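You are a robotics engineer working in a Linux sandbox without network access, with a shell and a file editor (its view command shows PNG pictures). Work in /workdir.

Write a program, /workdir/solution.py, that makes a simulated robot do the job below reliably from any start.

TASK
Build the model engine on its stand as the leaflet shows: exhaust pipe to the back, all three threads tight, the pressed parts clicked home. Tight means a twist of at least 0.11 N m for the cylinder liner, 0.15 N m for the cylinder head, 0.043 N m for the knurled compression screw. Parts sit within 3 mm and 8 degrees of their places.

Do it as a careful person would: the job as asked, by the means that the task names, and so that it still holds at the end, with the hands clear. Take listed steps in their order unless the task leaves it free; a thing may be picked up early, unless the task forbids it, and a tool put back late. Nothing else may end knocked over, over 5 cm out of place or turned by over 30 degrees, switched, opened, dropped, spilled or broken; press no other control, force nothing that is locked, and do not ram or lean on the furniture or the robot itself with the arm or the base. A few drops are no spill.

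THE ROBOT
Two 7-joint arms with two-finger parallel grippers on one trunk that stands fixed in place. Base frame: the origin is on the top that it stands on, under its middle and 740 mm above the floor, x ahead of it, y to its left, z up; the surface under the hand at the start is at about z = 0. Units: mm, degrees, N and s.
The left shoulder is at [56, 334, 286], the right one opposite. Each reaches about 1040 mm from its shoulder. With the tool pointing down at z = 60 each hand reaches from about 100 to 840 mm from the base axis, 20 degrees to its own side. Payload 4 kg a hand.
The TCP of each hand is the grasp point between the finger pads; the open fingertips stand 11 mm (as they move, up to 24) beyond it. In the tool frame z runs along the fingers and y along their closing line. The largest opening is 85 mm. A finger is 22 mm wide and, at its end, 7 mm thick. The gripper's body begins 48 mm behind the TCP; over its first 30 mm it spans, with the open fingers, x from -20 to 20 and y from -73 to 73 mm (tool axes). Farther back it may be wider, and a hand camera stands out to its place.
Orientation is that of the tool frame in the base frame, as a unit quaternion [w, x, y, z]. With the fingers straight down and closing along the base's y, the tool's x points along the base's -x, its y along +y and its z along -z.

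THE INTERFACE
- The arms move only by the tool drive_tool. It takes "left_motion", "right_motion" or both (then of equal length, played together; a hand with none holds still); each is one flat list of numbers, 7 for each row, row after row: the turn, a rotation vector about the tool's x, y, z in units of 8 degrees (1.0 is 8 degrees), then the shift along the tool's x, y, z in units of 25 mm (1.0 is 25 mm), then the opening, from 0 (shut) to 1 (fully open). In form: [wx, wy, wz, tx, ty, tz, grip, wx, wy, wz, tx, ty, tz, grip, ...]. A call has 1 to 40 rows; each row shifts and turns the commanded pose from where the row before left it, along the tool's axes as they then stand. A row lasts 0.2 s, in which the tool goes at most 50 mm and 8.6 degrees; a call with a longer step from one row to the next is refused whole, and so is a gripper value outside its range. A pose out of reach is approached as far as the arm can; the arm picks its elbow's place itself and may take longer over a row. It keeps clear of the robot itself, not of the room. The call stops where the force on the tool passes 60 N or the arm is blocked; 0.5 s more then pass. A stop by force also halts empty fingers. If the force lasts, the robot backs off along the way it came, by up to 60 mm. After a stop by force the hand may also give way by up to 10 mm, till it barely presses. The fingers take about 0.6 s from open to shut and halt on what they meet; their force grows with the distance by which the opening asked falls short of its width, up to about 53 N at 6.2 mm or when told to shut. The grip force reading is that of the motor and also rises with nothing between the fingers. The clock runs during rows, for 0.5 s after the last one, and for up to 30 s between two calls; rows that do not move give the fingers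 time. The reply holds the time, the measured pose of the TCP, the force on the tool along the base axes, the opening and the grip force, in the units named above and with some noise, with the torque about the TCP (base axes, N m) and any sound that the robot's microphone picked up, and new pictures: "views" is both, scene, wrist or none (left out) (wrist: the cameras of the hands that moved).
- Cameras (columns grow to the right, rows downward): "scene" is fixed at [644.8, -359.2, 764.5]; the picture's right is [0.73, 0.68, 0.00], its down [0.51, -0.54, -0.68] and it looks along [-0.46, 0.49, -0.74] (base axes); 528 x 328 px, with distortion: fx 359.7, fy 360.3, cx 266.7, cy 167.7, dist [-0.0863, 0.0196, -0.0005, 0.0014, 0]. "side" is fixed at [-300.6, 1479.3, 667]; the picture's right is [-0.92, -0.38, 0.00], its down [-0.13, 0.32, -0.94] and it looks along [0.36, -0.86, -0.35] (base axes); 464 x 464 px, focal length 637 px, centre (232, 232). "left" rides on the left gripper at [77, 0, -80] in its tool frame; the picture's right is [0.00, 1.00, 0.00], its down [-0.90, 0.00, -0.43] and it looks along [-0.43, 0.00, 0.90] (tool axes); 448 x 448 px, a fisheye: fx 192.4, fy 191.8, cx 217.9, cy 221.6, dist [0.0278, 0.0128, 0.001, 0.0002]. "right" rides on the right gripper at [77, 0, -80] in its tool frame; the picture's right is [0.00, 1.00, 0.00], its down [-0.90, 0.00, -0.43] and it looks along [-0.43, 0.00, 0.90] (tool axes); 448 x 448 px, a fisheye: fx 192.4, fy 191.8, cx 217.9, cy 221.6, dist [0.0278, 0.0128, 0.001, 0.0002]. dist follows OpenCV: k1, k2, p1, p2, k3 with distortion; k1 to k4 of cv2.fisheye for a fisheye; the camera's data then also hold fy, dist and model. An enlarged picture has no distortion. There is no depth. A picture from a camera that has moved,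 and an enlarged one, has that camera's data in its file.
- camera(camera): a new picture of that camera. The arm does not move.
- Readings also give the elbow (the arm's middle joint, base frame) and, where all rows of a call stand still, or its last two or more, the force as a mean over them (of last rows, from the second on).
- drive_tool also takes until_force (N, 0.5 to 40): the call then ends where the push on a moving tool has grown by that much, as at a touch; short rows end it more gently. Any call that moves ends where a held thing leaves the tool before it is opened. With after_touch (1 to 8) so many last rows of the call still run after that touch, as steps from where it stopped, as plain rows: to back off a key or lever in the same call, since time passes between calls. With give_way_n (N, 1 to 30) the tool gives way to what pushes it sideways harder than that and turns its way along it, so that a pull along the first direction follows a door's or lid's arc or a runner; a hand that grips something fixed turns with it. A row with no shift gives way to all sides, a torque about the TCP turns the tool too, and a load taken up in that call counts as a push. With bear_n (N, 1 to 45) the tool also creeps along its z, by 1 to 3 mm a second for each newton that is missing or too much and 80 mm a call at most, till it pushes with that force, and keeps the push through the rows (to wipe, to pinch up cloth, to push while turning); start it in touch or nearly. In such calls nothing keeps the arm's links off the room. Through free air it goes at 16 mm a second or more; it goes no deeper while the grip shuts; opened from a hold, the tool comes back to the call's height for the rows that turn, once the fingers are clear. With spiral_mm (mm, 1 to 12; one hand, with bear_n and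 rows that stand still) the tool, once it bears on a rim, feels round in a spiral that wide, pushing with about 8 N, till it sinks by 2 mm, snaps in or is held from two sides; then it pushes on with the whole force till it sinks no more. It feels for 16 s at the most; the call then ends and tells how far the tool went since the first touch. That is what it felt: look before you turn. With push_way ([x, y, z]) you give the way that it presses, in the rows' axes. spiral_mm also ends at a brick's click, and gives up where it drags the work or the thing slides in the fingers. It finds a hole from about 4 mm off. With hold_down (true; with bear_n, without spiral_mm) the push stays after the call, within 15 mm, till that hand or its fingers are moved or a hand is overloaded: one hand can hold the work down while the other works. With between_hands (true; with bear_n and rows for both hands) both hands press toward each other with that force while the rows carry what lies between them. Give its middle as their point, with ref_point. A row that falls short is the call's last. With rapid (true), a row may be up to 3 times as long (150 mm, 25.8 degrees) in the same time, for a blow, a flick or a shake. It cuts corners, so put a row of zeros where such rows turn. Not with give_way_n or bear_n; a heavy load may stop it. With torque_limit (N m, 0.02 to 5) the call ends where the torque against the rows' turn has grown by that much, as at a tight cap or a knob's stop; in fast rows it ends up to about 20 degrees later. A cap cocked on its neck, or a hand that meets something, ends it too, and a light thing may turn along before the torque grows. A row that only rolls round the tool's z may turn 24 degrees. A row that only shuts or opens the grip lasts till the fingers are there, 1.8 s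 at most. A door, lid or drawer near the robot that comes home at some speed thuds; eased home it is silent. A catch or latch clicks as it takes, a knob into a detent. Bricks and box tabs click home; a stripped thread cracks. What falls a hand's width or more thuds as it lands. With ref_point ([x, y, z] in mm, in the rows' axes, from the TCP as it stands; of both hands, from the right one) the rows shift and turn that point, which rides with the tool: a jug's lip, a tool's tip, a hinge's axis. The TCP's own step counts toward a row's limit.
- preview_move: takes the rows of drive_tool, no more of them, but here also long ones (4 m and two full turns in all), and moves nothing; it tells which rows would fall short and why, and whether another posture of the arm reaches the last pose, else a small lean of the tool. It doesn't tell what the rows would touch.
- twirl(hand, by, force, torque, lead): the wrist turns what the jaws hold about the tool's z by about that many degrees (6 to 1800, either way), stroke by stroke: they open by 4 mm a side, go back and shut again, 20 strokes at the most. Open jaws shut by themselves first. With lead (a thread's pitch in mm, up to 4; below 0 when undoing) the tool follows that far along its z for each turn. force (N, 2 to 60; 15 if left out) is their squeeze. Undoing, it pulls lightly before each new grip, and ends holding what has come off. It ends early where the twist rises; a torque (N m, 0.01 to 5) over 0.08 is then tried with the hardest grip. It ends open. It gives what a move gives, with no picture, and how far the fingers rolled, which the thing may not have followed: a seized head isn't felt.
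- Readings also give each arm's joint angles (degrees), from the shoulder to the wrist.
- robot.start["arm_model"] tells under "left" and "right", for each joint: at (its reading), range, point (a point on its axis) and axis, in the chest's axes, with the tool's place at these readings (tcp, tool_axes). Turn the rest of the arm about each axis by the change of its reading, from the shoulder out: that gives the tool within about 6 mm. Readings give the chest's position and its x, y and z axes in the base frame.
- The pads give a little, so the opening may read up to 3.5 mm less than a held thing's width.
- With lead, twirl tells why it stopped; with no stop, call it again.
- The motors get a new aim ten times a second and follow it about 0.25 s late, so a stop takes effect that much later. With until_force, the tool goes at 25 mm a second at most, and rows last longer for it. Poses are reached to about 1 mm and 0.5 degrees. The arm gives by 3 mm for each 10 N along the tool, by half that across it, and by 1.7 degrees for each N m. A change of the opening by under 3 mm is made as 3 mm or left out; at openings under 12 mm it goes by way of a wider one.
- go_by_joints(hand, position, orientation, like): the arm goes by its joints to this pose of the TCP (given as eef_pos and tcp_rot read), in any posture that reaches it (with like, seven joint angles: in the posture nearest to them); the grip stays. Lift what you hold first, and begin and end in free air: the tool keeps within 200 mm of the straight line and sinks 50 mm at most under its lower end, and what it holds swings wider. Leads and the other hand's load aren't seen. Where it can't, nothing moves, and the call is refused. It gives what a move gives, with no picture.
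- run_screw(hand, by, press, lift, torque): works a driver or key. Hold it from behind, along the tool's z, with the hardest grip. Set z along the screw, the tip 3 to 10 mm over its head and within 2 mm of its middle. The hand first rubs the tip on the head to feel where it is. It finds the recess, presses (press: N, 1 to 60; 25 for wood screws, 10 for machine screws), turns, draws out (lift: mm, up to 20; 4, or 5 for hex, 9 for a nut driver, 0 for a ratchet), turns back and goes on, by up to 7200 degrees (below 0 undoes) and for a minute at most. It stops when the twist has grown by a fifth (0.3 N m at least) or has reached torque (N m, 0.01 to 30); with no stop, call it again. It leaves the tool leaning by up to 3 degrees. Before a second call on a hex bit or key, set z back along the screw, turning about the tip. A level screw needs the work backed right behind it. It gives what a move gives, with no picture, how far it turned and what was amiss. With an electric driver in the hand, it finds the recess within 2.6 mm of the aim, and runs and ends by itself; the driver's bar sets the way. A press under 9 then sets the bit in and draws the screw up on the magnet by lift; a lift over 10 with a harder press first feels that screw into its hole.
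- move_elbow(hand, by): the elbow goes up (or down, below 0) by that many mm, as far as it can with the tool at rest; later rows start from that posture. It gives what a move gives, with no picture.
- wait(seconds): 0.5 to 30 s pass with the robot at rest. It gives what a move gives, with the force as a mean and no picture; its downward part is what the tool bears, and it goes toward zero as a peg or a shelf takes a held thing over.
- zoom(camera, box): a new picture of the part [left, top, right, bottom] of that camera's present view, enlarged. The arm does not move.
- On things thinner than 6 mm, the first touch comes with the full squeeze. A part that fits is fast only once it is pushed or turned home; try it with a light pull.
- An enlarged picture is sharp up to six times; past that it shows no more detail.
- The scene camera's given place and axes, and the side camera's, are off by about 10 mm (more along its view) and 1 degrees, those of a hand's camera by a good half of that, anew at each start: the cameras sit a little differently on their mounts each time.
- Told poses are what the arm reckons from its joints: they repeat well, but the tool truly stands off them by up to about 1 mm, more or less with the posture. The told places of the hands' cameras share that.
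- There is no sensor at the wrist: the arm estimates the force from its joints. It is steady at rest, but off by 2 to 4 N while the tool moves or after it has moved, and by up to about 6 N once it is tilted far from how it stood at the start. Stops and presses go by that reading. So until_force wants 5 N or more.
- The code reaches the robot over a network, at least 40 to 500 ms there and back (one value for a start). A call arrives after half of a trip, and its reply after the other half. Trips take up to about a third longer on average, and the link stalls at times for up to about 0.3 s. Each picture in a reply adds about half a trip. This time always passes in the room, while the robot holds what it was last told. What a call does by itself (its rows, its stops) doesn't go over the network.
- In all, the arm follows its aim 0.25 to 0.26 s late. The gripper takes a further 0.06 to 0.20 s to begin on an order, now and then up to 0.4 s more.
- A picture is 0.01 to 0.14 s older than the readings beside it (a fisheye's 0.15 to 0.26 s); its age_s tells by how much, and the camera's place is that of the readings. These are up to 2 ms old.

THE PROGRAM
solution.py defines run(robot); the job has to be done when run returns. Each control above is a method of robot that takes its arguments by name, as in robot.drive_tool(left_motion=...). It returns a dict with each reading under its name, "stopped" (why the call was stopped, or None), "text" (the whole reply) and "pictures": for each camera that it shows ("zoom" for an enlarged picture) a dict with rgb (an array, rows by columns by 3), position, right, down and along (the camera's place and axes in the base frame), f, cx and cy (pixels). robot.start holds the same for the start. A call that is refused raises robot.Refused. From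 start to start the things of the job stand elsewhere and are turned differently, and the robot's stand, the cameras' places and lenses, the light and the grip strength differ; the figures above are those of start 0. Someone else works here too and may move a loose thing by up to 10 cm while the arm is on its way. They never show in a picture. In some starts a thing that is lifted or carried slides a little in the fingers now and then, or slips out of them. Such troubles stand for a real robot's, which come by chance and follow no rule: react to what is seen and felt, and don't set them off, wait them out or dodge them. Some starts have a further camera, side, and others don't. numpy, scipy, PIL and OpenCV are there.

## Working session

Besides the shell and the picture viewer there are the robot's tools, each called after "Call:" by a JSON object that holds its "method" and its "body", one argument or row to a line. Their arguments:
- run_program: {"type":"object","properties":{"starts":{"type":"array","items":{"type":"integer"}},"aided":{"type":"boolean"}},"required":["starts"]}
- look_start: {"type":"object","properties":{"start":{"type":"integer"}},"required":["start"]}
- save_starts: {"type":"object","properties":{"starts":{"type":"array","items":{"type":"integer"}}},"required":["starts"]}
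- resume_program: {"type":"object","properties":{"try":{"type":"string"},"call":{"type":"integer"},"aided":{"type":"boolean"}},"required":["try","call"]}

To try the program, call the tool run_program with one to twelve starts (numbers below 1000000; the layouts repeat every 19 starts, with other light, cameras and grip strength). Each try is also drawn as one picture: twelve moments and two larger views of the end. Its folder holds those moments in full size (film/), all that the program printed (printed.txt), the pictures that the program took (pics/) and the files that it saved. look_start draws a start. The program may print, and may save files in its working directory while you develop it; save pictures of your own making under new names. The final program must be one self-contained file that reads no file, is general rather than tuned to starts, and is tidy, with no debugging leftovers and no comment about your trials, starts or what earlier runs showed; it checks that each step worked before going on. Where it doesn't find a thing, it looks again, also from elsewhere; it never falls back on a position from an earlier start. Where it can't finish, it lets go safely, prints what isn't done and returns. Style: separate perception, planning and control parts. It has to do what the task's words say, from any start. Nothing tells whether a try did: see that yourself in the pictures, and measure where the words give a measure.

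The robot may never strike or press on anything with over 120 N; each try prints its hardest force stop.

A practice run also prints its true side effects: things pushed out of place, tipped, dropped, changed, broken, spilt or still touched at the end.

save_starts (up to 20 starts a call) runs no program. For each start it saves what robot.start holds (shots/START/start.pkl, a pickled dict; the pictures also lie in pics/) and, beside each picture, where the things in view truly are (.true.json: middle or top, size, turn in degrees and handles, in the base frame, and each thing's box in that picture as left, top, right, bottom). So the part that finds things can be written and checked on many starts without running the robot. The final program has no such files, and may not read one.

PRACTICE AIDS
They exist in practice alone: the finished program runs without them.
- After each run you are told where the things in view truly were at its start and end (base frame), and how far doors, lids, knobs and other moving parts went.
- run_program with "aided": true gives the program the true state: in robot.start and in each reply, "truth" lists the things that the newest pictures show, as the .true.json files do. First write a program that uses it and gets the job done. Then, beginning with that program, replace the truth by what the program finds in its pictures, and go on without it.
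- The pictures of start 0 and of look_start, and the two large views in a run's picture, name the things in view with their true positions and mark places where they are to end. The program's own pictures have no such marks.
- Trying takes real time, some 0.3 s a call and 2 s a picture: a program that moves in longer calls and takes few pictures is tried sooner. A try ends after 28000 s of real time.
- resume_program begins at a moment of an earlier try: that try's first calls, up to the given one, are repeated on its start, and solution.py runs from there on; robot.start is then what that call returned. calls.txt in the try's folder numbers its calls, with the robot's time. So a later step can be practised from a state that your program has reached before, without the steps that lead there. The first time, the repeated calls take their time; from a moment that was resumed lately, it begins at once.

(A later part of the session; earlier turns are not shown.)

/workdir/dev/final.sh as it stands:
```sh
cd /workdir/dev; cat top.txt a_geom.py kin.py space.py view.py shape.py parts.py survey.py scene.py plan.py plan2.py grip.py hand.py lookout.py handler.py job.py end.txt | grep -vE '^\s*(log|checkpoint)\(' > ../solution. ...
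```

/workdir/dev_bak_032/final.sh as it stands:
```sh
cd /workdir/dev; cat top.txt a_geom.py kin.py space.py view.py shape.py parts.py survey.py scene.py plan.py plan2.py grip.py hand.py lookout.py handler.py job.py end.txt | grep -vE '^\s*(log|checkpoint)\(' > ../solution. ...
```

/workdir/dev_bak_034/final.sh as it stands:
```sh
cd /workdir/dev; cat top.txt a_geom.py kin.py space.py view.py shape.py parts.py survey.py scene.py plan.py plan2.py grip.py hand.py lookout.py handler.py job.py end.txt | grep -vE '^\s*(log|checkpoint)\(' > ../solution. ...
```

```bash
cd /workdir/dev; cp ../solution.py /workdir/dev_build_037.py; sh final.sh; wc ../solution.py; awk 'length>125' ../solution.py | head; cat ../solution.py | sed -n 1,420p
```

```text
unknown attrs ['Refused', 'drive_tool', 'go_by_joints']
unused ['run'] []
  2570  15586 126812 ../solution.py
"""Builds the model engine on its stand, in the order of the leaflet.

Perception  The hands' cameras map the table from above by colour. Each part, and the stand, is then placed
            exactly by fitting its outline to enlarged pictures; a held part is followed in the same way.
Planning    Grips, places to stand a part up at, and ways for the arms that keep clear of what was seen.
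Control     Taking, seating, screwing and pressing. Each step is confirmed by feel, by ear and in new pictures;
            a part that has moved or slipped is sought again.
"""

import copy

import cv2
import numpy as np
from scipy.optimize import least_squares, linear_sum_assignment
from scipy.spatial.transform import Rotation

# ----------------------------------------------------------------------------
# Geometry (mm, degrees)
# ----------------------------------------------------------------------------

X, Y, Z = np.eye(3)
DOWN = np.diag([-1.0, 1.0, -1.0])
CLOCK_FACE = np.array([[np.cos(angle), np.sin(angle), 0] for angle in np.radians(np.arange(0, 360, 30))])


def unit(v):
    v = np.asarray(v, float)
    return v / np.maximum(np.linalg.norm(v, axis=-1, keepdims=True), 1e-12)


def turn(axis, degrees):
    return Rotation.from_rotvec(unit(axis) * np.radians(degrees)).as_matrix()


def from_rotvec(v):
    return Rotation.from_rotvec(v).as_matrix()


def to_rotvec(R):
    return Rotation.from_matrix(R).as_rotvec()


def from_quat(q):
    return Rotation.from_quat([q[1], q[2], q[3], q[0]]).as_matrix()


def to_quat(R):
    x, y, z, w = Rotation.from_matrix(R).as_quat()
    return [float(w), float(x), float(y), float(z)]


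def angle_between(a, b):
    return float(np.degrees(np.arccos(np.clip(unit(a) @ unit(b), -1, 1))))


def wrap(degrees, period=360.0):
    return (degrees + period / 2) % period - period / 2


def heading(v):
    return float(np.degrees(np.arctan2(v[1], v[0])))


def frame_about(axis):
    """A rotation whose z is the given axis."""
    z = unit(axis)
    x = unit(np.cross(Y if abs(z[1]) < 0.9 else X, z))
    return np.column_stack([x, np.cross(z, x), z])


def slanted(bearing, tilt):
    return turn(Z, bearing) @ turn(Y, tilt) @ Z


def tool_frame(yaw, pitch=0.0):
    """Fingers down; a positive pitch swings them toward the camera's side."""
    return turn(Z, yaw) @ turn(Y, pitch) @ DOWN


# ----------------------------------------------------------------------------
# The robot's build, and solids to keep clear of
# ----------------------------------------------------------------------------

class Chain:
    """Forward and inverse kinematics of one arm, for many postures at once."""

    def __init__(self, start, hand):
        model = start["arm_model"][hand]
        axes = np.array(start["chest axes"], float).T
        origin = np.array(start["chest position"], float)
        self.at = np.array(model["at"], float)
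        self.low, self.high = np.array(model["range"], float).T
        self.points = np.array(model["point"], float) @ axes.T + origin
        self.axes = unit(np.array(model["axis"], float) @ axes.T)
        self.tcp = axes @ np.array(model["tcp"], float) + origin
        self.rot = axes @ np.array(model["tool_axes"], float).T
        self.base = self.points[0]
        self.spin = np.sign(self.axes[0][2])
        tip = self.forward(np.array([[0.0, 30, 0, 90, 0, 60, 0]]))[0][0] - self.base
        self.zero_heading = heading(tip)

    def roll(self, q):
        """How far the last joint is turned the way that a screw tightens."""
        return q[..., 6] * np.sign(self.axes[6] @ self.rot[:, 2])

    def forward(self, q):
        n = len(q)
        R = np.tile(np.eye(3), (n, 1, 1))
        t = np.zeros((n, 3))
        points, axes = np.empty((n, 7, 3)), np.empty((n, 7, 3))
        for i in range(7):
            points[:, i] = R @ self.points[i] + t
            axes[:, i] = R @ self.axes[i]
            R = R @ from_rotvec(np.radians(q[:, i:i + 1] - self.at[i]) * self.axes[i])
            t = points[:, i] - R @ self.points[i]
        return R @ self.tcp + t, R @ self.rot, points, axes

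    def refine(self, p, R, q, rounds=8):
        """Newton steps on all joints but the third, which sets the elbow's swing."""
        q = q.copy()
        free = [0, 1, 3, 4, 5, 6]
        for _ in range(rounds):
            tcp, rot, points, axes = self.forward(q)
            error = np.hstack([(p - tcp) / 300, to_rotvec(R @ rot.transpose(0, 2, 1))])
            J = np.concatenate([np.cross(axes, tcp[:, None] - points) / 300, axes], axis=2)[:, free]
            normal = J @ J.transpose(0, 2, 1) + 1e-3 * np.eye(6)
            step = np.linalg.solve(normal, J @ error[:, :, None])[:, :, 0]
            step *= np.minimum(1, 0.6 / (np.abs(step).max(axis=1, keepdims=True) + 1e-9))
            q[:, free] += np.degrees(step)
        return q, np.linalg.norm(error, axis=1) < 0.01

    def inverse(self, p, R, swing=0.0):
        """Elbow-up postures for tool poses, and whether each was found."""
        n = len(p)
        wrist = p - R[:, :, 2] * np.linalg.norm(self.points[5] - self.tcp)
        reach = wrist - [self.base[0], self.base[1], self.points[1][2]]
        upper = np.linalg.norm(self.points[3] - self.points[1])
        fore = np.linalg.norm(self.points[5] - self.points[3])
        d = np.clip(np.linalg.norm(reach, axis=1), 1.0, upper + fore - 5)
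        inner = np.arccos(np.clip((upper ** 2 + fore ** 2 - d ** 2) / (2 * upper * fore), -1, 1))
        lift = np.arccos(np.clip((upper ** 2 + d ** 2 - fore ** 2) / (2 * upper * d), -1, 1))
        q = np.zeros((n, 7))
        q[:, 0] = wrap(self.spin * (np.degrees(np.arctan2(reach[:, 1], reach[:, 0])) - self.zero_heading))
        q[:, 1] = np.degrees(np.arctan2(np.hypot(reach[:, 0], reach[:, 1]), reach[:, 2]) - lift)
        q[:, 2] = swing
        q[:, 3] = 180 - np.degrees(inner)
        q[:, 5] = 1.0
        _, _, _, axes = self.forward(q)
        _, rot, _, _ = self.forward(q * [1, 1, 1, 1, 0, 0, 0])
        along = rot[:, :, 2]
        q[:, 5] = np.degrees(np.arccos(np.clip(np.sum(along * R[:, :, 2], axis=1), -1, 1)))
        hinge = unit(np.cross(along, R[:, :, 2]))
        q[:, 4] = signed_angle(axes[:, 5], hinge, axes[:, 4])
        _, rot, _, axes = self.forward(q)
        q[:, 6] = signed_angle(rot[:, :, 0], R[:, :, 0], axes[:, 6])
        q, found = self.refine(p, R, q)
        return wrap(q), found


def signed_angle(a, b, about):
    return np.degrees(np.arctan2(np.sum(np.cross(a, b) * about, axis=-1), np.sum(a * b, axis=-1)))


CAMERA_AT = np.array([77.0, 0.0, -80.0])
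CAMERA_AXES = np.array([[0, -0.9026, -0.4305], [1, 0, 0], [0, -0.4305, 0.9026]])
FULL_OPENING = 85.0


def fingertip(width):
    """How far the fingertips stand beyond the TCP at this opening."""
    return min(24.0, 11.0 + np.sqrt(57.2 ** 2 - (width / 2 - 4.9) ** 2) - 43.1)


def hand_spheres(width):
    """Rows of x, y, z, radius in the tool frame that cover the hand and its camera."""
    tip, half = fingertip(width), width / 2
    rows = []
    for side in (-1, 1):
        for z in np.arange(tip - 0.5, tip - 38, -6.0):
            back = 7.0 if z > tip - 5 else 12.5 + max(0, tip - z - 24) / 3
            rows += [(x, side * (half + y), z, 0.5) for x in (-10.5, -5, 0, 5, 10.5) for y in (0.5, back)]
        elbow = 62 + width * 0.02
        for x in (-6, 6):
            rows += [(x, side * (half + 9), tip - 43, 9), (x, side * (half + 21), tip - 43, 9)]
            for t in (0.0, 0.33, 0.66, 1.0):
                rows.append((x * 1.7, side * (half + 8 + t * (5 - half)), (tip - 47) * (1 - t) - 72 * t, 10))
                rows.append((x, side * ((half + 22) * (1 - t) + (elbow - 7) * t), (tip - 45) * (1 - t) - 84 * t, 10))
    rows += [(x, y, -58, 10) for x in (-10, 10) for y in (-22, 0, 22)]
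    rows += [(0, 0, -100, 39), (0, 0, -125, 46), (0, 0, -155, 47)]
    rows += [(x, y, z, 15) for x, z in ((55, -104), (78, -92), (85, -103)) for y in (-6, 6)]
    rows += [(58, y, z, 20) for y in (-28, 0, 28) for z in (-138, -158)]
    rows += [(x, y, z, 10) for x in (-40, -56) for y in (-14, 14) for z in (-84, -104)]
    return np.array(rows, float)


def arm_spheres(points):
    """Spheres along the upper arm, forearm and wrist, from joint points (..., 7, 3)."""
    t = np.linspace(0, 1, 7)[:, None]
    links = [points[..., None, a, :] * (1 - t) + points[..., None, b, :] * t for a, b in ((1, 3), (3, 5), (5, 6))]
    return np.concatenate(links, axis=-2)


ARM_RADIUS = 52.0


class Box:
    def __init__(self, centre, size, rot=None):
        self.centre, self.half = np.array(centre, float), np.array(size, float) / 2
        self.rot = np.eye(3) if rot is None else rot

    def distance(self, points):
        d = np.abs((points - self.centre) @ self.rot) - self.half
        return np.linalg.norm(np.maximum(d, 0), axis=-1) + np.minimum(d.max(axis=-1), 0)

    def corners(self, margin=0.0):
        signs = np.array([[x, y, z] for x in (-1, 1) for y in (-1, 1) for z in (-1, 1)])
        return self.centre + (signs * (self.half + margin)) @ self.rot.T


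class Cylinder:
    def __init__(self, start, end, radius):
        start, end = np.array(start, float), np.array(end, float)
        self.centre, self.axis = (start + end) / 2, unit(end - start)
        self.half, self.radius = np.linalg.norm(end - start) / 2, radius

    def distance(self, points):
        v = points - self.centre
        along = v @ self.axis
        a = np.abs(along) - self.half
        r = np.sqrt(np.maximum(np.sum(v * v, axis=-1) - along ** 2, 0)) - self.radius
        return np.hypot(np.maximum(a, 0), np.maximum(r, 0)) + np.minimum(np.maximum(a, r), 0)

    def corners(self, margin=0.0):
        around = CLOCK_FACE @ frame_about(self.axis).T
        ends = [self.centre + side * (self.half + margin) * self.axis for side in (-1, 1)]
        return np.vstack([end + (self.radius + margin) * around for end in ends])


def distance_to(solids, points):
    """The distance of each point from the nearest solid, as far as that is under 100 mm."""
    nearest = np.full(points.shape[:-1], 100.0)
    low, high = points.reshape(-1, 3).min(axis=0), points.reshape(-1, 3).max(axis=0)
    for solid in solids:
        if solid.distance((low + high) / 2) < np.linalg.norm(high - low) / 2 + 100:
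            nearest = np.minimum(nearest, solid.distance(points))
    return nearest


# ----------------------------------------------------------------------------
# Perception: pictures, edges and the fitting of shapes to them
# ----------------------------------------------------------------------------

class View:
    """An enlarged picture with its camera; the hand's mount correction is applied on use."""

    BINS = 8

    def __init__(self, picture, hand):
        self.rgb, self.hand = picture["rgb"], hand
        self.told_place = np.array(picture["position"], float)
        self.told_axes = np.column_stack([picture["right"], picture["down"], picture["along"]])
        self.f, self.centre = float(picture["f"]), np.array([picture["cx"], picture["cy"]], float) - 0.5
        self.size = np.array(self.rgb.shape[1::-1])
        self.blockers = self.near_things = hand.in_sight()
        self._gradient = self._edge_distance = None
        self._support = {}

    def camera(self):
        shift, spin = self.hand.mount
        return self.told_place + self.told_axes @ shift, self.told_axes @ spin

    @property
    def place(self):
        return self.camera()[0]

    def project(self, points):
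        place, axes = self.camera()
        v = (points - place) @ axes
        return v[..., :2] / np.maximum(v[..., 2:], 1.0) * self.f + self.centre

    def rays(self, pixels):
        flat = (np.asarray(pixels, float) - self.centre) / self.f
        return np.concatenate([flat, np.ones(flat.shape[:-1] + (1,))], axis=-1) @ self.camera()[1].T

    def on_plane(self, pixels, height):
        rays, place = self.rays(pixels), self.place
        return place + rays * ((height - place[2]) / np.minimum(rays[..., 2:], -1e-3))

    def scale(self, point):
        """Pixels for each millimetre at this point."""
        place, axes = self.camera()
        return self.f / max((point - place) @ axes[:, 2], 1.0)

    def inside(self, pixels, border=3):
        return ((pixels > border) & (pixels < self.size - 1 - border)).all(axis=-1)

    def gradient(self):
        """The colour gradient's structure tensor, as three planes."""
        if self._gradient is None:
            image = cv2.GaussianBlur(np.log(self.rgb.astype(np.float32) + 22), (0, 0), 1.1)
            gx, gy = (cv2.Sobel(image, cv2.CV_32F, *order, scale=1 / 8) for order in ((1, 0), (0, 1)))
            self._gradient = np.dstack([(gx * gx).sum(2), (gx * gy).sum(2), (gy * gy).sum(2)])
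        return self._gradient

    def edge_distance(self):
        """For faint and for clear edges of each direction, the distance to the nearest one in sixths of a pixel."""
        if self._edge_distance is None:
            xx, xy, yy = self.gradient().transpose(2, 0, 1)
            strength = np.sqrt((xx + yy + np.hypot(xx - yy, 2 * xy)) / 2)
            angle = 0.5 * np.arctan2(2 * xy, xx - yy)
            v, u = np.indices(strength.shape, dtype=np.float32)
            du, dv = np.cos(angle), np.sin(angle)
            ridge = np.ones(strength.shape, bool)
            for side in (-1, 1):
                ridge &= strength >= cv2.remap(strength, u + side * du, v + side * dv, cv2.INTER_LINEAR)
            floor = max(0.014, 3.2 * float(np.median(strength)))
            maps = np.empty((2, self.BINS) + strength.shape, np.uint8)
            for level, least in enumerate((floor, max(0.06, 2 * floor))):
                edges = ridge & (strength > least)
                _, labels, stats, _ = cv2.connectedComponentsWithStats(edges.astype(np.uint8))
                edges &= stats[labels, cv2.CC_STAT_AREA] >= 8
                for b in range(self.BINS):
                    near = np.abs(wrap(np.degrees(angle) - b * 180 / self.BINS, 180)) < 21
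                    distance = cv2.distanceTransform((~(edges & near)).astype(np.uint8), cv2.DIST_L2, 3)
                    maps[level, b] = np.minimum(distance, 42) * 6 + 0.5
            self._edge_distance = maps
        return self._edge_distance

    def trace(self, points, tangents):
        """Where edge points show: their pixels, their normals and which are in sight."""
        pixels = self.project(points)
        along = self.project(points + 0.1 * tangents) - pixels
        normals = unit(along[:, ::-1] * [1, -1])
        seen = self.inside(pixels)
        if self.blockers and seen.any():
            rays = self.place - points
            steps = points[:, None] + unit(rays)[:, None] * np.arange(2.0, 110, 2.5)[:, None]
            seen &= distance_to(self.blockers, steps).min(axis=1) > 0
        length = np.linalg.norm(along, axis=1) * 10 / self.scale(points.mean(axis=0))
        return pixels, normals, seen * length

    def lift(self, points, normals):
        """How far each edge point moves along its normal in the picture, for each millimetre in space."""
        place, axes = self.camera()
        v = (points - place) @ axes
        inward = -np.sum(normals * v[:, :2], axis=1) / v[:, 2]
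        return np.column_stack([normals, inward]) @ axes.T * (self.f / v[:, 2:])

    def support(self, pixels, normals, offsets, blur):
        """From 0 to 1, how well the picture bears out edges at these pixels, for each offset."""
        level = round(2 * np.log2(blur))
        if level not in self._support:
            nearness = np.exp(-0.5 * (np.arange(256) / 6 / 2 ** (level / 2)) ** 2)
            self._support[level] = sum((share * nearness).round().astype(np.uint8)[distance]
                                       for share, distance in zip((153, 102), self.edge_distance()))
        bins = np.round(np.arctan2(normals[:, 1], normals[:, 0]) / np.pi * self.BINS).astype(int) % self.BINS
        u, v = (np.clip(np.round(pixels[:, i]).astype(np.int32) + np.round(offsets[:, i:i + 1]).astype(np.int32),
                        0, self.size[i] - 1) for i in (0, 1))
        return self._support[level].take((bins * self.size[1] + v) * self.size[0] + u) * np.float32(1 / 255)

    def snap(self, pixels, normals, reach):
        """The likeliest edge along each normal: its pixel and a weight."""
        offsets = np.arange(-np.ceil(2.5 * reach) - 1, np.ceil(2.5 * reach) + 1.1, 1.0)
        samples = (pixels[:, None] + normals[:, None] * offsets[:, None]).astype(np.float32)
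        xx, xy, yy = cv2.remap(self.gradient(), samples, None, cv2.INTER_LINEAR).transpose(2, 0, 1)
        nx, ny = normals[:, :1], normals[:, 1:]
        across = np.maximum(xx * nx * nx + 2 * xy * nx * ny + yy * ny * ny, 0)
        g = np.sqrt(across)
        before, here, after = g[:, :-2], g[:, 1:-1], g[:, 2:]
        peak = (here >= before) & (here > after) & (across > 0.75 * (xx + yy))[:, 1:-1] & (here > 0.012)
        weight = here / (here + 0.06)
        best = np.argmax(peak * weight * np.exp(-0.5 * (offsets[1:-1] / reach) ** 2), axis=1)
        pick = np.arange(len(pixels)), best
        fine = 0.5 * (before[pick] - after[pick]) / np.minimum(before[pick] - 2 * here[pick] + after[pick], -1e-9)
        return pixels + normals * (offsets[1:-1][best] + np.clip(fine, -1, 1))[:, None], (peak * weight)[pick]


def fisheye_pixels(lens, rays):
    across = np.maximum(np.hypot(rays[:, 0], rays[:, 1]), 1e-9)
    theta = np.arctan2(across, rays[:, 2])
    bent = theta * (1 + sum(k * theta ** (2 * i + 2) for i, k in enumerate(lens["dist"][:4])))
    return rays[:, :2] * (bent / across)[:, None] * [lens["f"], lens.get("fy", lens["f"])] + [lens["cx"], lens["cy"]]


def circle(radius, height, centre=(0.0, 0.0), spacing=1.2):
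    angle = np.linspace(0, 2 * np.pi, max(12, int(2 * np.pi * radius / spacing)), endpoint=False)
    cos, sin, zero = np.cos(angle), np.sin(angle), np.zeros(len(angle))
    return np.column_stack([centre[0] + radius * cos, centre[1] + radius * sin, zero + height]), \
        np.column_stack([-sin, cos, zero])


def segment(a, b, spacing=1.2):
    a, b = np.array(a, float), np.array(b, float)
    count = max(1, int(round(np.linalg.norm(b - a) / spacing)))
    return a + (np.arange(count)[:, None] + 0.5) / count * (b - a), np.tile(unit(b - a), (count, 1))


def joined(pieces):
    return np.vstack([piece[0] for piece in pieces]), np.vstack([piece[1] for piece in pieces])


class Shape:
    """A turned part. The profile's corners are (radius, height over the foot, how plainly the rim shows),
    from the inside over the foot and up the outside; a rod may stand out along the part's x."""

    CELL = 0.2

    def __init__(self, profile, rod=None):
        self.profile, self.rod = np.array(profile, float), rod
        self.radius, self.length = self.profile[:, :2].max(axis=0)
        self.reach = max(np.hypot(self.radius, self.length / 2), rod[1] if rod else 0)
        corners = np.vstack([self.profile[:, :2], self.profile[::-1, :2] * [-1, 1]]) + [self.radius + 1, 1]
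        grid = np.zeros((int((self.length + 2) / self.CELL), int((2 * self.radius + 2) / self.CELL)), np.uint8)
        for half in np.split(corners, 2):
            cv2.fillPoly(grid, [np.round(half / self.CELL * 16).astype(np.int32)], 1, shift=4)
        self.grid = cv2.erode(grid, np.ones((3, 3), np.uint8)).astype(bool)
        self.drums = [(max(a[0], b[0]), a[1], b[1]) for a, b in zip(self.profile, self.profile[1:]) if b[1] > a[1]]
        rims = [(circle(r, h, spacing=self.reach / 14), plain) for r, h, plain in self.profile if plain > 0]
        self.rims = *joined([rim for rim, _ in rims]), np.concatenate([[plain] * len(rim[0]) for rim, plain in rims])
```

```bash
cd /workdir; sed -n 420,900p solution.py
```

```text
    def contains(self, points):
        row = ((points[..., 2] + 1) / self.CELL + 0.5).astype(int)
        column = ((np.hypot(points[..., 0], points[..., 1]) + self.radius + 1) / self.CELL + 0.5).astype(int)
        return self.grid[np.clip(row, 0, len(self.grid) - 1), np.minimum(column, self.grid.shape[1] - 1)]

    def outlines(self, eye):
        """The lines along which the sides turn away from an eye in the part's frame."""
        across, bearing = np.hypot(eye[0], eye[1]) + 1e-6, np.arctan2(eye[1], eye[0])
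        lines = []
        for (r0, h0, _), (r1, h1, _) in zip(self.profile[:-1], self.profile[1:]):
            if h1 - h0 > 2:
                cosine = (r0 + (r1 - r0) / (h1 - h0) * (eye[2] - h0)) / across
                for side in ((-1, 1) if abs(cosine) < 1 else ()):
                    angle = bearing + side * np.arccos(cosine)
                    out = np.array([np.cos(angle), np.sin(angle), 0])
                    lines.append(segment(r0 * out + h0 * Z, r1 * out + h1 * Z, self.reach / 14))
        return lines

    def rod_outlines(self, eye):
        start, end, radius, height = self.rod
        out = radius * unit(np.cross(X, eye - height * Z))
        lines = [segment(start * X + height * Z + side * out, end * X + height * Z + side * out, self.reach / 25)
                 for side in (-1, 1)]
        for x in (start, end):
            points, tangents = circle(radius, x, spacing=self.reach / 14)
            lines.append((points[:, [2, 0, 1]] + height * Z, tangents[:, [2, 0, 1]]))
        return lines

    def edges(self, eye, with_rod=True):
        """Points, tangents and weights of the edges that the part itself does not hide."""
        lines = self.outlines(eye) + (self.rod_outlines(eye) if self.rod and with_rod else [])
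        points, tangents = joined([self.rims] + lines)
        weights = np.append(self.rims[2], np.ones(len(points) - len(self.rims[2])))
        steps = 0.6 * (3.4 * self.reach) ** np.linspace(0, 1, 22)
        shown = ~self.contains(points[:, None] + unit(eye - points)[:, None] * steps[:, None]).any(axis=1)
        return points[shown], tangents[shown], weights[shown]


class Pose:
    """Where a part's middle is and how the part is turned; its z leads from the foot to the top."""

    def __init__(self, shape, centre, rot):
        self.shape, self.centre, self.rot = shape, np.array(centre, float), np.array(rot, float)
        self.score = self.fit = 0.0

    @property
    def axis(self):
        return self.rot[:, 2]

    @property
    def foot(self):
        return self.at(0)

    @property
    def tilt(self):
        return angle_between(self.axis, Z)

    @property
    def yaw(self):
        return heading(self.rot[:, 0])

    def at(self, height):
        return self.centre + self.axis * (height - self.shape.length / 2)

    def moved(self, step):
        return Pose(self.shape, self.centre + step[:3], from_rotvec(step[3:]) @ self.rot)

    def flipped(self):
        other = copy.copy(self)
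        other.rot = self.rot @ turn(X, 180)
        return other

    def carried(self, p, R):
        """This pose, given in a frame at p and R, in the frame around that one."""
        return Pose(self.shape, p + R @ self.centre, R @ self.rot)

    def seen_from(self, p, R):
        return Pose(self.shape, (self.centre - p) @ R, R.T @ self.rot)

    def solids(self):
        solids = [Cylinder(self.at(low), self.at(high), radius) for radius, low, high in self.shape.drums]
        if self.shape.rod:
            start, end, radius, height = self.shape.rod
            solids.append(Cylinder(*(self.at(height) + x * self.rot[:, 0] for x in (start, end)), radius))
        return solids

    def bottom(self):
        """The height of the part's lowest point."""
        lean = np.sqrt(max(0.0, 1 - self.axis[2] ** 2))
        lows = [self.at(height)[2] - radius * lean for radius, height, _ in self.shape.profile]
        if self.shape.rod:
            start, end, radius, height = self.shape.rod
            lows += [self.at(height)[2] + x * self.rot[2, 0] - radius for x in (start, end)]
        return min(lows)

    def edges(self, view, with_rod=True):
        points, tangents, weights = self.shape.edges((view.place - self.foot) @ self.rot, with_rod)
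        return points @ self.rot.T + self.foot, tangents @ self.rot.T, weights


def sphere_directions(count):
    height = np.linspace(1, -1, count)
    angle = np.arange(count) * np.pi * (3 - np.sqrt(5))
    return np.column_stack([np.sqrt(1 - height ** 2) * np.cos(angle), np.sqrt(1 - height ** 2) * np.sin(angle), height])


def square_grid(reach, step):
    line = np.arange(-(reach // step), reach // step + 1) * step
    return np.stack(np.meshgrid(line, line), axis=-1).reshape(-1, 2)


EDGE_BY_CHANCE = 0.3


def slide(pose, views, reach, step, with_rod=False):
    """Slides the part's outline over each picture and moves the part to where the best places meet."""
    offsets = square_grid(reach, step)
    normal, pull, score = 0.02 * np.eye(3), 0.02 * pose.centre, 0.0
    for view in views:
        points, tangents, weights = pose.edges(view, with_rod)
        pixels, normals, seen = view.trace(points, tangents)
        scale = view.scale(pose.centre)
        scores = (view.support(pixels, normals, offsets * scale, step * scale * 0.6) - EDGE_BY_CHANCE) @ (weights * seen)
        ray = unit(view.rays(view.project(pose.centre) + offsets[scores.argmax()] * scale))
        across = np.eye(3) - np.outer(ray, ray)
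        normal, pull, score = normal + across, pull + across @ view.place, score + scores.max()
    found = pose.moved(np.append(np.linalg.solve(normal, pull) - pose.centre, np.zeros(3)))
    found.score = score
    return found


def rate(pose, views, with_rod=True):
    """Sets how much of the part's edges the pictures bear out, in sum (score) and on average (fit)."""
    borne = total = 0.0
    for view in views:
        points, tangents, weights = pose.edges(view, with_rod)
        pixels, normals, seen = view.trace(points, tangents)
        blur = max(1.0, 0.3 * view.scale(pose.centre))
        borne += view.support(pixels, normals, np.zeros((1, 2)), blur)[0] @ (weights * seen)
        total += weights @ seen
    pose.score, pose.fit = borne - EDGE_BY_CHANCE * total, borne / max(total, 1.0)
    return pose


def refine(pose, views, reaches=(1.5, 1.0, 0.7, 0.5, 0.35, 0.3), with_rod=True, prior=None):
    """Draws the part's edges onto those of the pictures. A prior is a pose and its 6 x 6 stiffness."""
    for reach in reaches:
        rows, errors, trust = [], [], []
        for view in views:
            points, tangents, weights = pose.edges(view, with_rod)
            pixels, normals, seen = view.trace(points, tangents)
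            scale = view.scale(pose.centre)
            found, strength = view.snap(pixels, normals, max(1.0, reach * scale))
            error = np.sum((found - pixels) * normals, axis=1) / scale
            push = view.lift(points, normals) / scale
            rows.append(np.hstack([push, np.cross(points - pose.centre, push)]))
            errors.append(error)
            trust.append(weights * seen * strength / (1 + (error / reach) ** 2))
        J, error, weight = np.vstack(rows), np.concatenate(errors), np.concatenate(trust)
        normal, pull = J.T @ (J * weight[:, None]) + np.diag([0.1] * 3 + [10.0] * 3), J.T @ (weight * error)
        if prior:
            expected, stiffness = prior
            normal = normal + stiffness
            pull = pull + stiffness @ np.append(expected.centre - pose.centre, np.cross(pose.axis, expected.axis))
        pose = pose.moved(np.linalg.solve(normal, pull))
    return rate(pose, views, with_rod)


def stiffness(shift, spin):
    """A prior's weights from the deviations to be expected, in mm and degrees."""
    return np.diag(1 / np.append(np.broadcast_to(shift, 3), np.radians(np.broadcast_to(spin, 3))) ** 2)


def best_of(poses):
    return max(poses, key=lambda pose: pose.score)


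def track(pose, views, reach, rise=0.3, lean=0.3):
    """Follows a thing that may have shifted sideways, and by about so much in height and tilt."""
    ray = np.mean([unit(pose.centre - view.place) for view in views], axis=0)
    for step in (reach / 6, 0.5):
        shift = slide(pose, views, 6 * step, step).centre - pose.centre
        pose = pose.moved(np.append(shift - ray * shift[2] / ray[2], np.zeros(3)))
    return refine(pose, views, with_rod=False, prior=(pose, stiffness((3, 3, rise), (lean, lean, 3))))


def find_rod(pose, views, angles=range(0, 360, 3)):
    """Turns the part about its axis until its rod matches the pictures."""
    turned = best_of(rate(Pose(pose.shape, pose.centre, pose.rot @ turn(Z, angle)), views) for angle in angles)
    return refine(turned, views, (0.7, 0.5, 0.35, 0.3), prior=(pose, stiffness(0.2, (0.3, 0.3, 10))))


def search(shape, near, views, reach=12.0):
    """The pose of a part that lies near a point, turned any way."""
    step = max(1.2, shape.reach / 12)
    rough = [slide(Pose(shape, near, frame_about(axis)), views, reach, step) for axis in sphere_directions(260)]
    picked = []
    for pose in sorted(rough, key=lambda p: -p.score):
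        if len(picked) < 5 and all(angle_between(pose.axis, other.axis) > 22 for other in picked):
            picked.append(pose)
    picked += [rough[0], rough[-1]]
    picked += [pose.flipped() for pose in picked[:3]]
    best = best_of(refine(slide(pose, views, 3 * step, step * 0.6), views, with_rod=False) for pose in picked)
    best = best_of([best, refine(best.flipped(), views, with_rod=False)])
    if not shape.rod:
        return best
    lying = [slide(Pose(shape, near, turn(Z, yaw) @ turn(X, 90) @ turn(Z, roll)), views, reach, step, with_rod=True)
             for yaw in range(0, 360, 10) for roll in (-25, 0, 25)]
    return best_of([find_rod(best, views), refine(best_of(lying), views)])


def rested(pose, views, level):
    """A part that seems to stand nearly square on a top is taken to stand quite so, if the pictures allow it."""
    tilt = 180 * round(pose.tilt / 180)
    if abs(pose.tilt - tilt) > 7 or abs(pose.bottom() - level) > 4:
        return pose
    square = Pose(pose.shape, pose.centre, turn(Z, pose.yaw) @ turn(X, tilt))
    square = refine(square, views, (0.7, 0.5, 0.35, 0.3), prior=(square, stiffness(3, (0.02, 0.02, 1))))
    square.centre[2] = level + pose.shape.length / 2
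    return square if square.score > 0.75 * pose.score else pose


def find_in_hand(expected, view, pads, closing):
    """The pose of a held part. It may have slid down between the pads, or turned about their closing line."""
    frame = np.kron(np.eye(2), frame_about(closing))
    firm = frame @ stiffness((0.6, 0.6, 0.3), 1.0) @ frame.T
    arm = expected.axis * ((expected.centre - pads) @ expected.axis)
    sink = np.append(4 * unit(np.cross(closing, np.cross(closing, Z))), np.zeros(3))
    swing = np.radians(8) * np.append(np.cross(closing, arm), closing)
    loose = np.linalg.inv(np.linalg.inv(firm) + np.outer(sink, sink) + np.outer(swing, swing))
    kept = refine(expected, [view], prior=(expected, firm))
    rough = [slide(expected.moved(a * sink + b * swing), [view], 4, 1.0, with_rod=True)
             for a in range(-1, 5) for b in np.arange(-5, 5.1, 0.5)]
    starts = sorted(rough, key=lambda pose: -pose.score)[:4] + [kept]
    moved = best_of(refine(pose, [view], prior=(expected, loose)) for pose in starts)
    ends = np.array([view.project(np.array([pose.foot, pose.at(pose.shape.length)])) for pose in (expected, kept, moved)])
    _, kept_is_off, moved_is_off = np.linalg.norm(ends - ends[0], axis=2).max(axis=1) > view.scale(kept.centre)
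    return moved if moved_is_off and moved.score > (0.8 if kept_is_off else 1.2) * kept.score else kept


# ----------------------------------------------------------------------------
# The kit: its parts, the stand and the leaflet's steps
# ----------------------------------------------------------------------------

class Part:
    """A part of the kit. The pads may hold it between the heights of the band; for fitting it, the fingertips
    come down to the hold. Seen from above, its colours fill a spot: from an inner to an outer radius, ending
    before a third one, at a height. A part with no top and no foot is even."""

    def __init__(self, name, shape, width, band, hold, colours, spot, squeeze=7.0, even=False):
        self.name, self.shape, self.width, self.band, self.hold = name, shape, width, band, hold
        self.colours, self.spot, self.squeeze, self.even = colours, spot, squeeze, even


LINER = Part("cylinder liner", Shape([
    (10.3, 0, .7), (12.4, 0, 1), (12.4, 6, .3), (18.4, 6, .7), (18.4, 10.1, .7), (12.6, 10.1, .5), (12.6, 44.2, .7),
    (12.6, 51.8, 1), (11.1, 51.8, .5)]),
    25.2, (16, 50), 30, {"steel": 1}, (0, 13, 31, 22))
RING = Part("exhaust ring", Shape([
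    (13.3, 1.1, .4), (14.1, 0, .7), (20.8, 0, 1), (20.8, 12, 1), (14.1, 12, .7), (13.3, 10.9, .4)], rod=(15, 46, 4.5, 6)),
    41.6, (0, 12), 3, {"steel": 1, "white": 1}, (14, 20, 24, 10), even=True)
JACKET = Part("finned jacket", Shape([
    (13.1, 1.1, .5), (14, 0, .7), (22, 0, 1), (22, 21.8, 1), (14, 21.8, .7), (13.1, 20.7, .5)]),
    44, (0, 22), 5, {"red": 1}, (0, 20, 28, 15), even=True)
PISTON = Part("contra piston", Shape([
    (0, 0, 0), (9.4, 0, .3), (10.5, .9, .7), (10.5, 14.1, .7), (9.6, 15.1, 1), (0, 15.1, 0)]),
    21, (1, 14), 9, {"brass": 1}, (0, 8, 15, 12), even=True)
HEAD = Part("cylinder head", Shape([
    (3.4, 10, 0), (12.9, 10, 0), (12.9, 1, .5), (14, 0, .7), (20.9, 0, 1), (21, 20.2, .2), (20.7, 22.8, 1),
    (4.3, 22.8, .8), (3.4, 21.8, .8)]),
    42, (0, 23), 6, {"black": 1}, (0, 14, 28, 20))
SCREW = Part("compression screw", Shape([
    (0, 0, 0), (3, 0, .7), (3, 16, 0), (8.1, 16, .3), (8.1, 27.8, 1), (0, 27.8, 0)], rod=(-15, 15, 1.2, 23.8)),
    16.2, (16, 28), 18, {"steel": 0.7, "white": 0.7, "wood": 1.5}, (0, 11, 17, 19))
VENTURI = Part("venturi", Shape([
    (0, 0, 0), (4.1, 0, .5), (4.85, .6, .7), (4.85, 8, .5), (7.9, 8.1, 1), (7.9, 25.7, .7), (7.5, 25.9, .6),
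    (4.4, 23.5, .6), (4.4, 15, 0), (0, 15, 0)]),
    15.8, (8, 26), 13, {"blue": 1}, (0, 7, 16, 11))
FILTER = Part("air filter", Shape([
    (0, 7, 0), (8.4, 7, .7), (8.4, .6, .4), (8.9, 0, .4), (11.9, 0, 1), (12, 6.8, 1), (12, 18.2, .4), (10, 22.1, 1),
    (0, 24, 0)]),
    24, (0, 18), 4, {"green": 1}, (0, 11, 19, 16), squeeze=5.0)
TANK = Part("fuel tank", Shape([
    (0, 0, 0), (19, 0, 0), (20, 1.1, 1), (20, 43.9, .3), (17.1, 48.8, .7), (8, 49.1, .3), (8, 58.1, .4), (7.2, 58.9, .5),
    (0, 58.9, 0)]),
    40, (1, 44), 24, {"white": 1}, (0, 17, 34, 40), squeeze=3.0)
CAP = Part("tank cap", Shape([
    (0, 9, 0), (8.3, 9, .5), (8.3, .8, .5), (9.1, 0, .5), (11.2, 0, .4), (11.5, .7, .7), (11.5, 8.1, .6),
    (11.5, 13.1, .7), (10.6, 14.3, .7), (0, 14.3, 0)]),
    23, (0, 13), 3, {"yellow": 1}, (0, 9, 17, 12), squeeze=3.0)


class Stand:
    """The stand with the crankcase. Its centre is under the plate's middle, x leads to the back
    and y to the propeller shaft."""

    BORE, INTAKE, CRADLE = np.array([[0, 10.3, 68.4], [0, 58.3, 60.1], [0, -64.2, 26.2]])
    SIZE, PLATE = np.array([97.4, 196.8]), 12.6
    axis = Z

    def __init__(self, centre, yaw):
        self.centre, self.yaw, self.rot = np.array(centre, float), yaw, turn(Z, yaw)
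        self.score = self.fit = 0.0

    def at(self, point):
        return self.centre + np.asarray(point, float) @ self.rot.T

    def moved(self, step):
        return Stand(self.centre + step[:3] * [1, 1, 0], self.yaw + np.degrees(step[5]))

    def edges(self, view=None, with_rod=False):
        corners = np.array([[-1, -1], [1, -1], [1, 1], [-1, 1], [-1, -1]]) * self.SIZE / 2
        lines = [segment([*a, self.PLATE], [*b, self.PLATE], 3.5) for a, b in zip(corners, corners[1:])]
        for (x, y, z), radii in ((self.BORE, (17.3, 13.9)), (self.INTAKE, (8.4, 5.6)), (self.CRADLE, (24.0, 20.5)),
                                 (self.BORE + 18.5 * Z, (9.2,))):
            lines += [circle(radius, z, (x, y), 1.7) for radius in radii]
        for x, y, z in ((32.9, 25.1, 35.8), (32.2, 17.6, 39.6)):
            for side in (-1, 1):
                lines.append(segment([side * x, 10.4 - y, z], [side * x, 10.4 + y, z], 2))
                lines += [segment([side * x, 10.4 + end, z], [side * (x - 10), 10.4 + end, z], 1.4) for end in (-y, y)]
        points, tangents = joined(lines)
        return self.at(points), tangents @ self.rot.T, np.ones(len(points))

    def plate(self):
        return Box(self.at(self.PLATE / 2 * Z), [*(self.SIZE + 3), self.PLATE], self.rot)

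    def solids(self):
        """What stands on the plate."""
        posts = [Cylinder(self.at(top * [1, 1, 0]), self.at(top), radius) for top, radius in
                 ((self.BORE, 19), (self.BORE + 20 * Z, 10), (self.INTAKE, 9), (self.CRADLE, 24.5))]
        shafts = [Cylinder(self.at(start), self.at(end), radius) for start, end, radius in (
            ([0, -16, 38], [0, 33, 38], 21), ([0, 33, 38], [0, 110, 38], 15), ([0, 58, 49], [46, 58, 49], 5))]
        return posts + shafts + [Box(self.at([0, 10, 21]), [68, 52, 42], self.rot)]


class Step:
    """A step of the leaflet: a part, what it goes onto, and where its foot ends on the stand. The part meets
    its host at the entry and comes to lie at the rest, both over that end; then it is made fast."""

    def __init__(self, part, host, foot, entry, rest, fastening=None):
        self.part, self.host, self.foot = part, host, foot
        self.entry, self.rest, self.fastening = entry, rest, fastening
        self.seated_under = rest + min(3.0, (entry - rest) / 2)
        self.light_host = host in (VENTURI, TANK)

    def goal(self, stand, yaw=0.0, rise=0.0):
        shape = self.part.shape
        return Pose(shape, stand.at(self.foot + (rise + shape.length / 2) * Z), turn(Z, yaw))

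    def goals(self, stand):
        """The poses in which the part may be let go; only the exhaust pipe has to point a certain way."""
        return [self.goal(stand, stand.yaw + yaw, self.rest) for yaw in ((0,) if self.part is RING else range(0, 360, 15))]

    def misfit(self, pose, stand):
        """How far a part is beside and over its end."""
        error = pose.centre - self.goal(stand).centre
        return np.linalg.norm(error[:2]), error[2]

    def is_seated(self, pose, stand):
        beside, over = self.misfit(pose, stand)
        return beside < 4 + pose.tilt / 5 and -3 < over < self.seated_under and pose.tilt < 12

    def is_home(self, pose, stand):
        beside, over = self.misfit(pose, stand)
        aimed = self.part is not RING or abs(wrap(pose.yaw - stand.yaw)) < 8
        return beside < 3.3 and -3 < over < 4 and pose.tilt < 6 and aimed


STEPS = (
    Step(LINER, "stand", Stand.BORE - 6.2 * Z, 25.0, 3.0, "thread"),
    Step(RING, LINER, Stand.BORE + 3.8 * Z, 41.7, 0.0),
    Step(JACKET, LINER, Stand.BORE + 15.8 * Z, 29.7, 0.0),
    Step(PISTON, LINER, Stand.BORE + 37.6 * Z, 8.0, 1.5, "click"),
    Step(HEAD, LINER, Stand.BORE + 38.0 * Z, 7.6, 3.0, "thread"),
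    Step(SCREW, HEAD, Stand.BORE + 52.8 * Z, 8.2, 3.0, "knurl"),
    Step(VENTURI, "stand", Stand.INTAKE - 8.0 * Z, 8.0, 1.6, "click"),
    Step(FILTER, VENTURI, Stand.INTAKE + 11.9 * Z, 6.0, 1.0, "click"),
    Step(TANK, "stand", Stand.CRADLE - 14.0 * Z, 14.0, 0.0),
    Step(CAP, TANK, Stand.CRADLE + 36.8 * Z, 8.0, 2.0, "click"),
)
KIT = [step.part for step in STEPS]


def step_of(part):
    return STEPS[KIT.index(part)]


def calibrate(hand, views, stand):
    """Finds the stand and the true seat of the hand's camera together, and returns the stand."""
    def state(x):
        hand.mount = x[:3], from_rotvec(np.radians(x[3:6]))
        return Stand(stand.centre + [x[6], x[7], 0], stand.yaw + x[8])

    def errors(x):
        points = state(x).edges()[0]
        gaps = [np.sum((view.project(points) - found) * normals, axis=1) * weight
                for view, (found, normals, weight) in zip(views, matches)]
        return np.concatenate(gaps + [x * [.2, .2, .15, 2, 2, 2, .05, .05, .3]])

    x, offsets = np.zeros(9), square_grid(40, 2)
    for reach, sliding in ((2.5, True), (2.5, True), (2.5, False), (2, False), (1.5, False), (1.2, False)):
        points, tangents, _ = state(x).edges()
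        matches = []
        for view in views:
            pixels, normals, seen = view.trace(points, tangents)
            if sliding:
                pixels = pixels + offsets[np.argmax(view.support(pixels, normals, offsets, 2.0) @ seen)]
            found, strength = view.snap(pixels, normals, reach)
            matches.append((found, normals, np.sqrt(strength) * (seen > 0)))
        x = least_squares(errors, x, loss="soft_l1" if sliding else "cauchy", f_scale=0.5 * reach, max_nfev=12).x
    return rate(state(x), views)


# ----------------------------------------------------------------------------
# Perception: the table as seen from above
# ----------------------------------------------------------------------------

CELL = 2.0
GROUND = np.stack(np.meshgrid(np.arange(-40, 721, CELL), np.arange(-660, 661, CELL), indexing="ij"), axis=-1)
BOARD_SIZE, TABLE_SIZE = np.array([240.0, 660.0, 15.0]), np.array([800.0, 1240.0])
LEAFLET_WIDTH, LEAFLET_HEIGHT, LEAFLET_LEAN = 420.0, 310.0, 26.0

# Logarithms of red over green, blue over green and brightness, each with its spread.
COLOURS = {
    "board": ((-0.14, 0.16, 4.53), (0.05, 0.05, 0.30)),
    "table": ((0.22, -0.28, 4.96), (0.05, 0.05, 0.35)),
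    "white": ((0.08, -0.13, 5.35), (0.05, 0.06, 0.15)),
    "steel": ((0.04, -0.02, 4.50), (0.06, 0.07, 0.45)),
    "black": ((0.02, 0.03, 3.25), (0.10, 0.10, 0.35)),
    "blue": ((-0.72, 0.45, 4.25), (0.20, 0.12, 0.45)),
    "green": ((-0.45, -0.42, 4.30), (0.15, 0.15, 0.50)),
    "red": ((1.15, 0.00, 4.20), (0.30, 0.15, 0.45)),
    "brass": ((0.28, -0.90, 4.70), (0.10, 0.15, 0.45)),
    "yellow": ((0.27, -1.35, 4.80), (0.08, 0.20, 0.28)),
    "wood": ((0.45, -0.45, 4.55), (0.08, 0.10, 0.35)),
}


def ground_at(height):
    return np.dstack([GROUND, np.broadcast_to(height, GROUND.shape[:2])])


def flatten(view, height):
    """A picture's colours, laid out on the ground grid at this height, and the cells that it covers."""
    pixels = view.project(ground_at(height)).astype(np.float32)
    image = np.log(cv2.GaussianBlur(view.rgb.astype(np.float32), (0, 0), 0.8) + 12)
    red, green, blue = cv2.split(cv2.remap(image, pixels, None, cv2.INTER_LINEAR))
    return np.dstack([red - green, blue - green, (red + green + blue) / 3]), view.inside(pixels, 1)


def disc(radius):
    size = 2 * int(round(radius / CELL)) + 1
    return cv2.getStructuringElement(cv2.MORPH_ELLIPSE, (size, size))


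def blueness(views, height, region, threshold):
    """For each cell, from -1 where the pictures show no blue to 1 where they do.
    The threshold is drawn from what each camera sees in the region."""
    layers = [(image[..., 1] - image[..., 0], seen) for image, seen in (flatten(view, height) for view in views)]
    votes, count = np.zeros(GROUND.shape[:2]), np.zeros(GROUND.shape[:2])
    for hand in {view.hand for view in views}:
        own = [layer for layer, view in zip(layers, views) if view.hand is hand]
        samples = np.concatenate([blue[seen & region] for blue, seen in own])
        for blue, seen in own if len(samples) else ():
            votes += seen * np.clip((blue - threshold(samples)) / 0.06, -1, 1)
            count += seen
    return votes / np.maximum(count, 1)


def find_rectangle(evidence, size, yaws, open_back=False):
    """How well a rectangle matches the evidence at best, and its middle and yaw there."""
    span = np.arange(-(np.hypot(*size) // (2 * CELL)) - 8, np.hypot(*size) // (2 * CELL) + 9) * CELL
    offsets = np.stack(np.meshgrid(span, span, indexing="ij"), axis=-1)

    def best_at(yaw):
        local = offsets @ turn(Z, yaw)[:2, :2]
        out = (np.abs(local) - np.asarray(size) / 2).max(axis=-1)
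        kernel = np.clip(-out / CELL, -1, 1) * np.where(np.abs(out) < 12, 1.0, 0.25 * (out < 0))
        if open_back:
            kernel[local[..., 0] > 0] = 0
```

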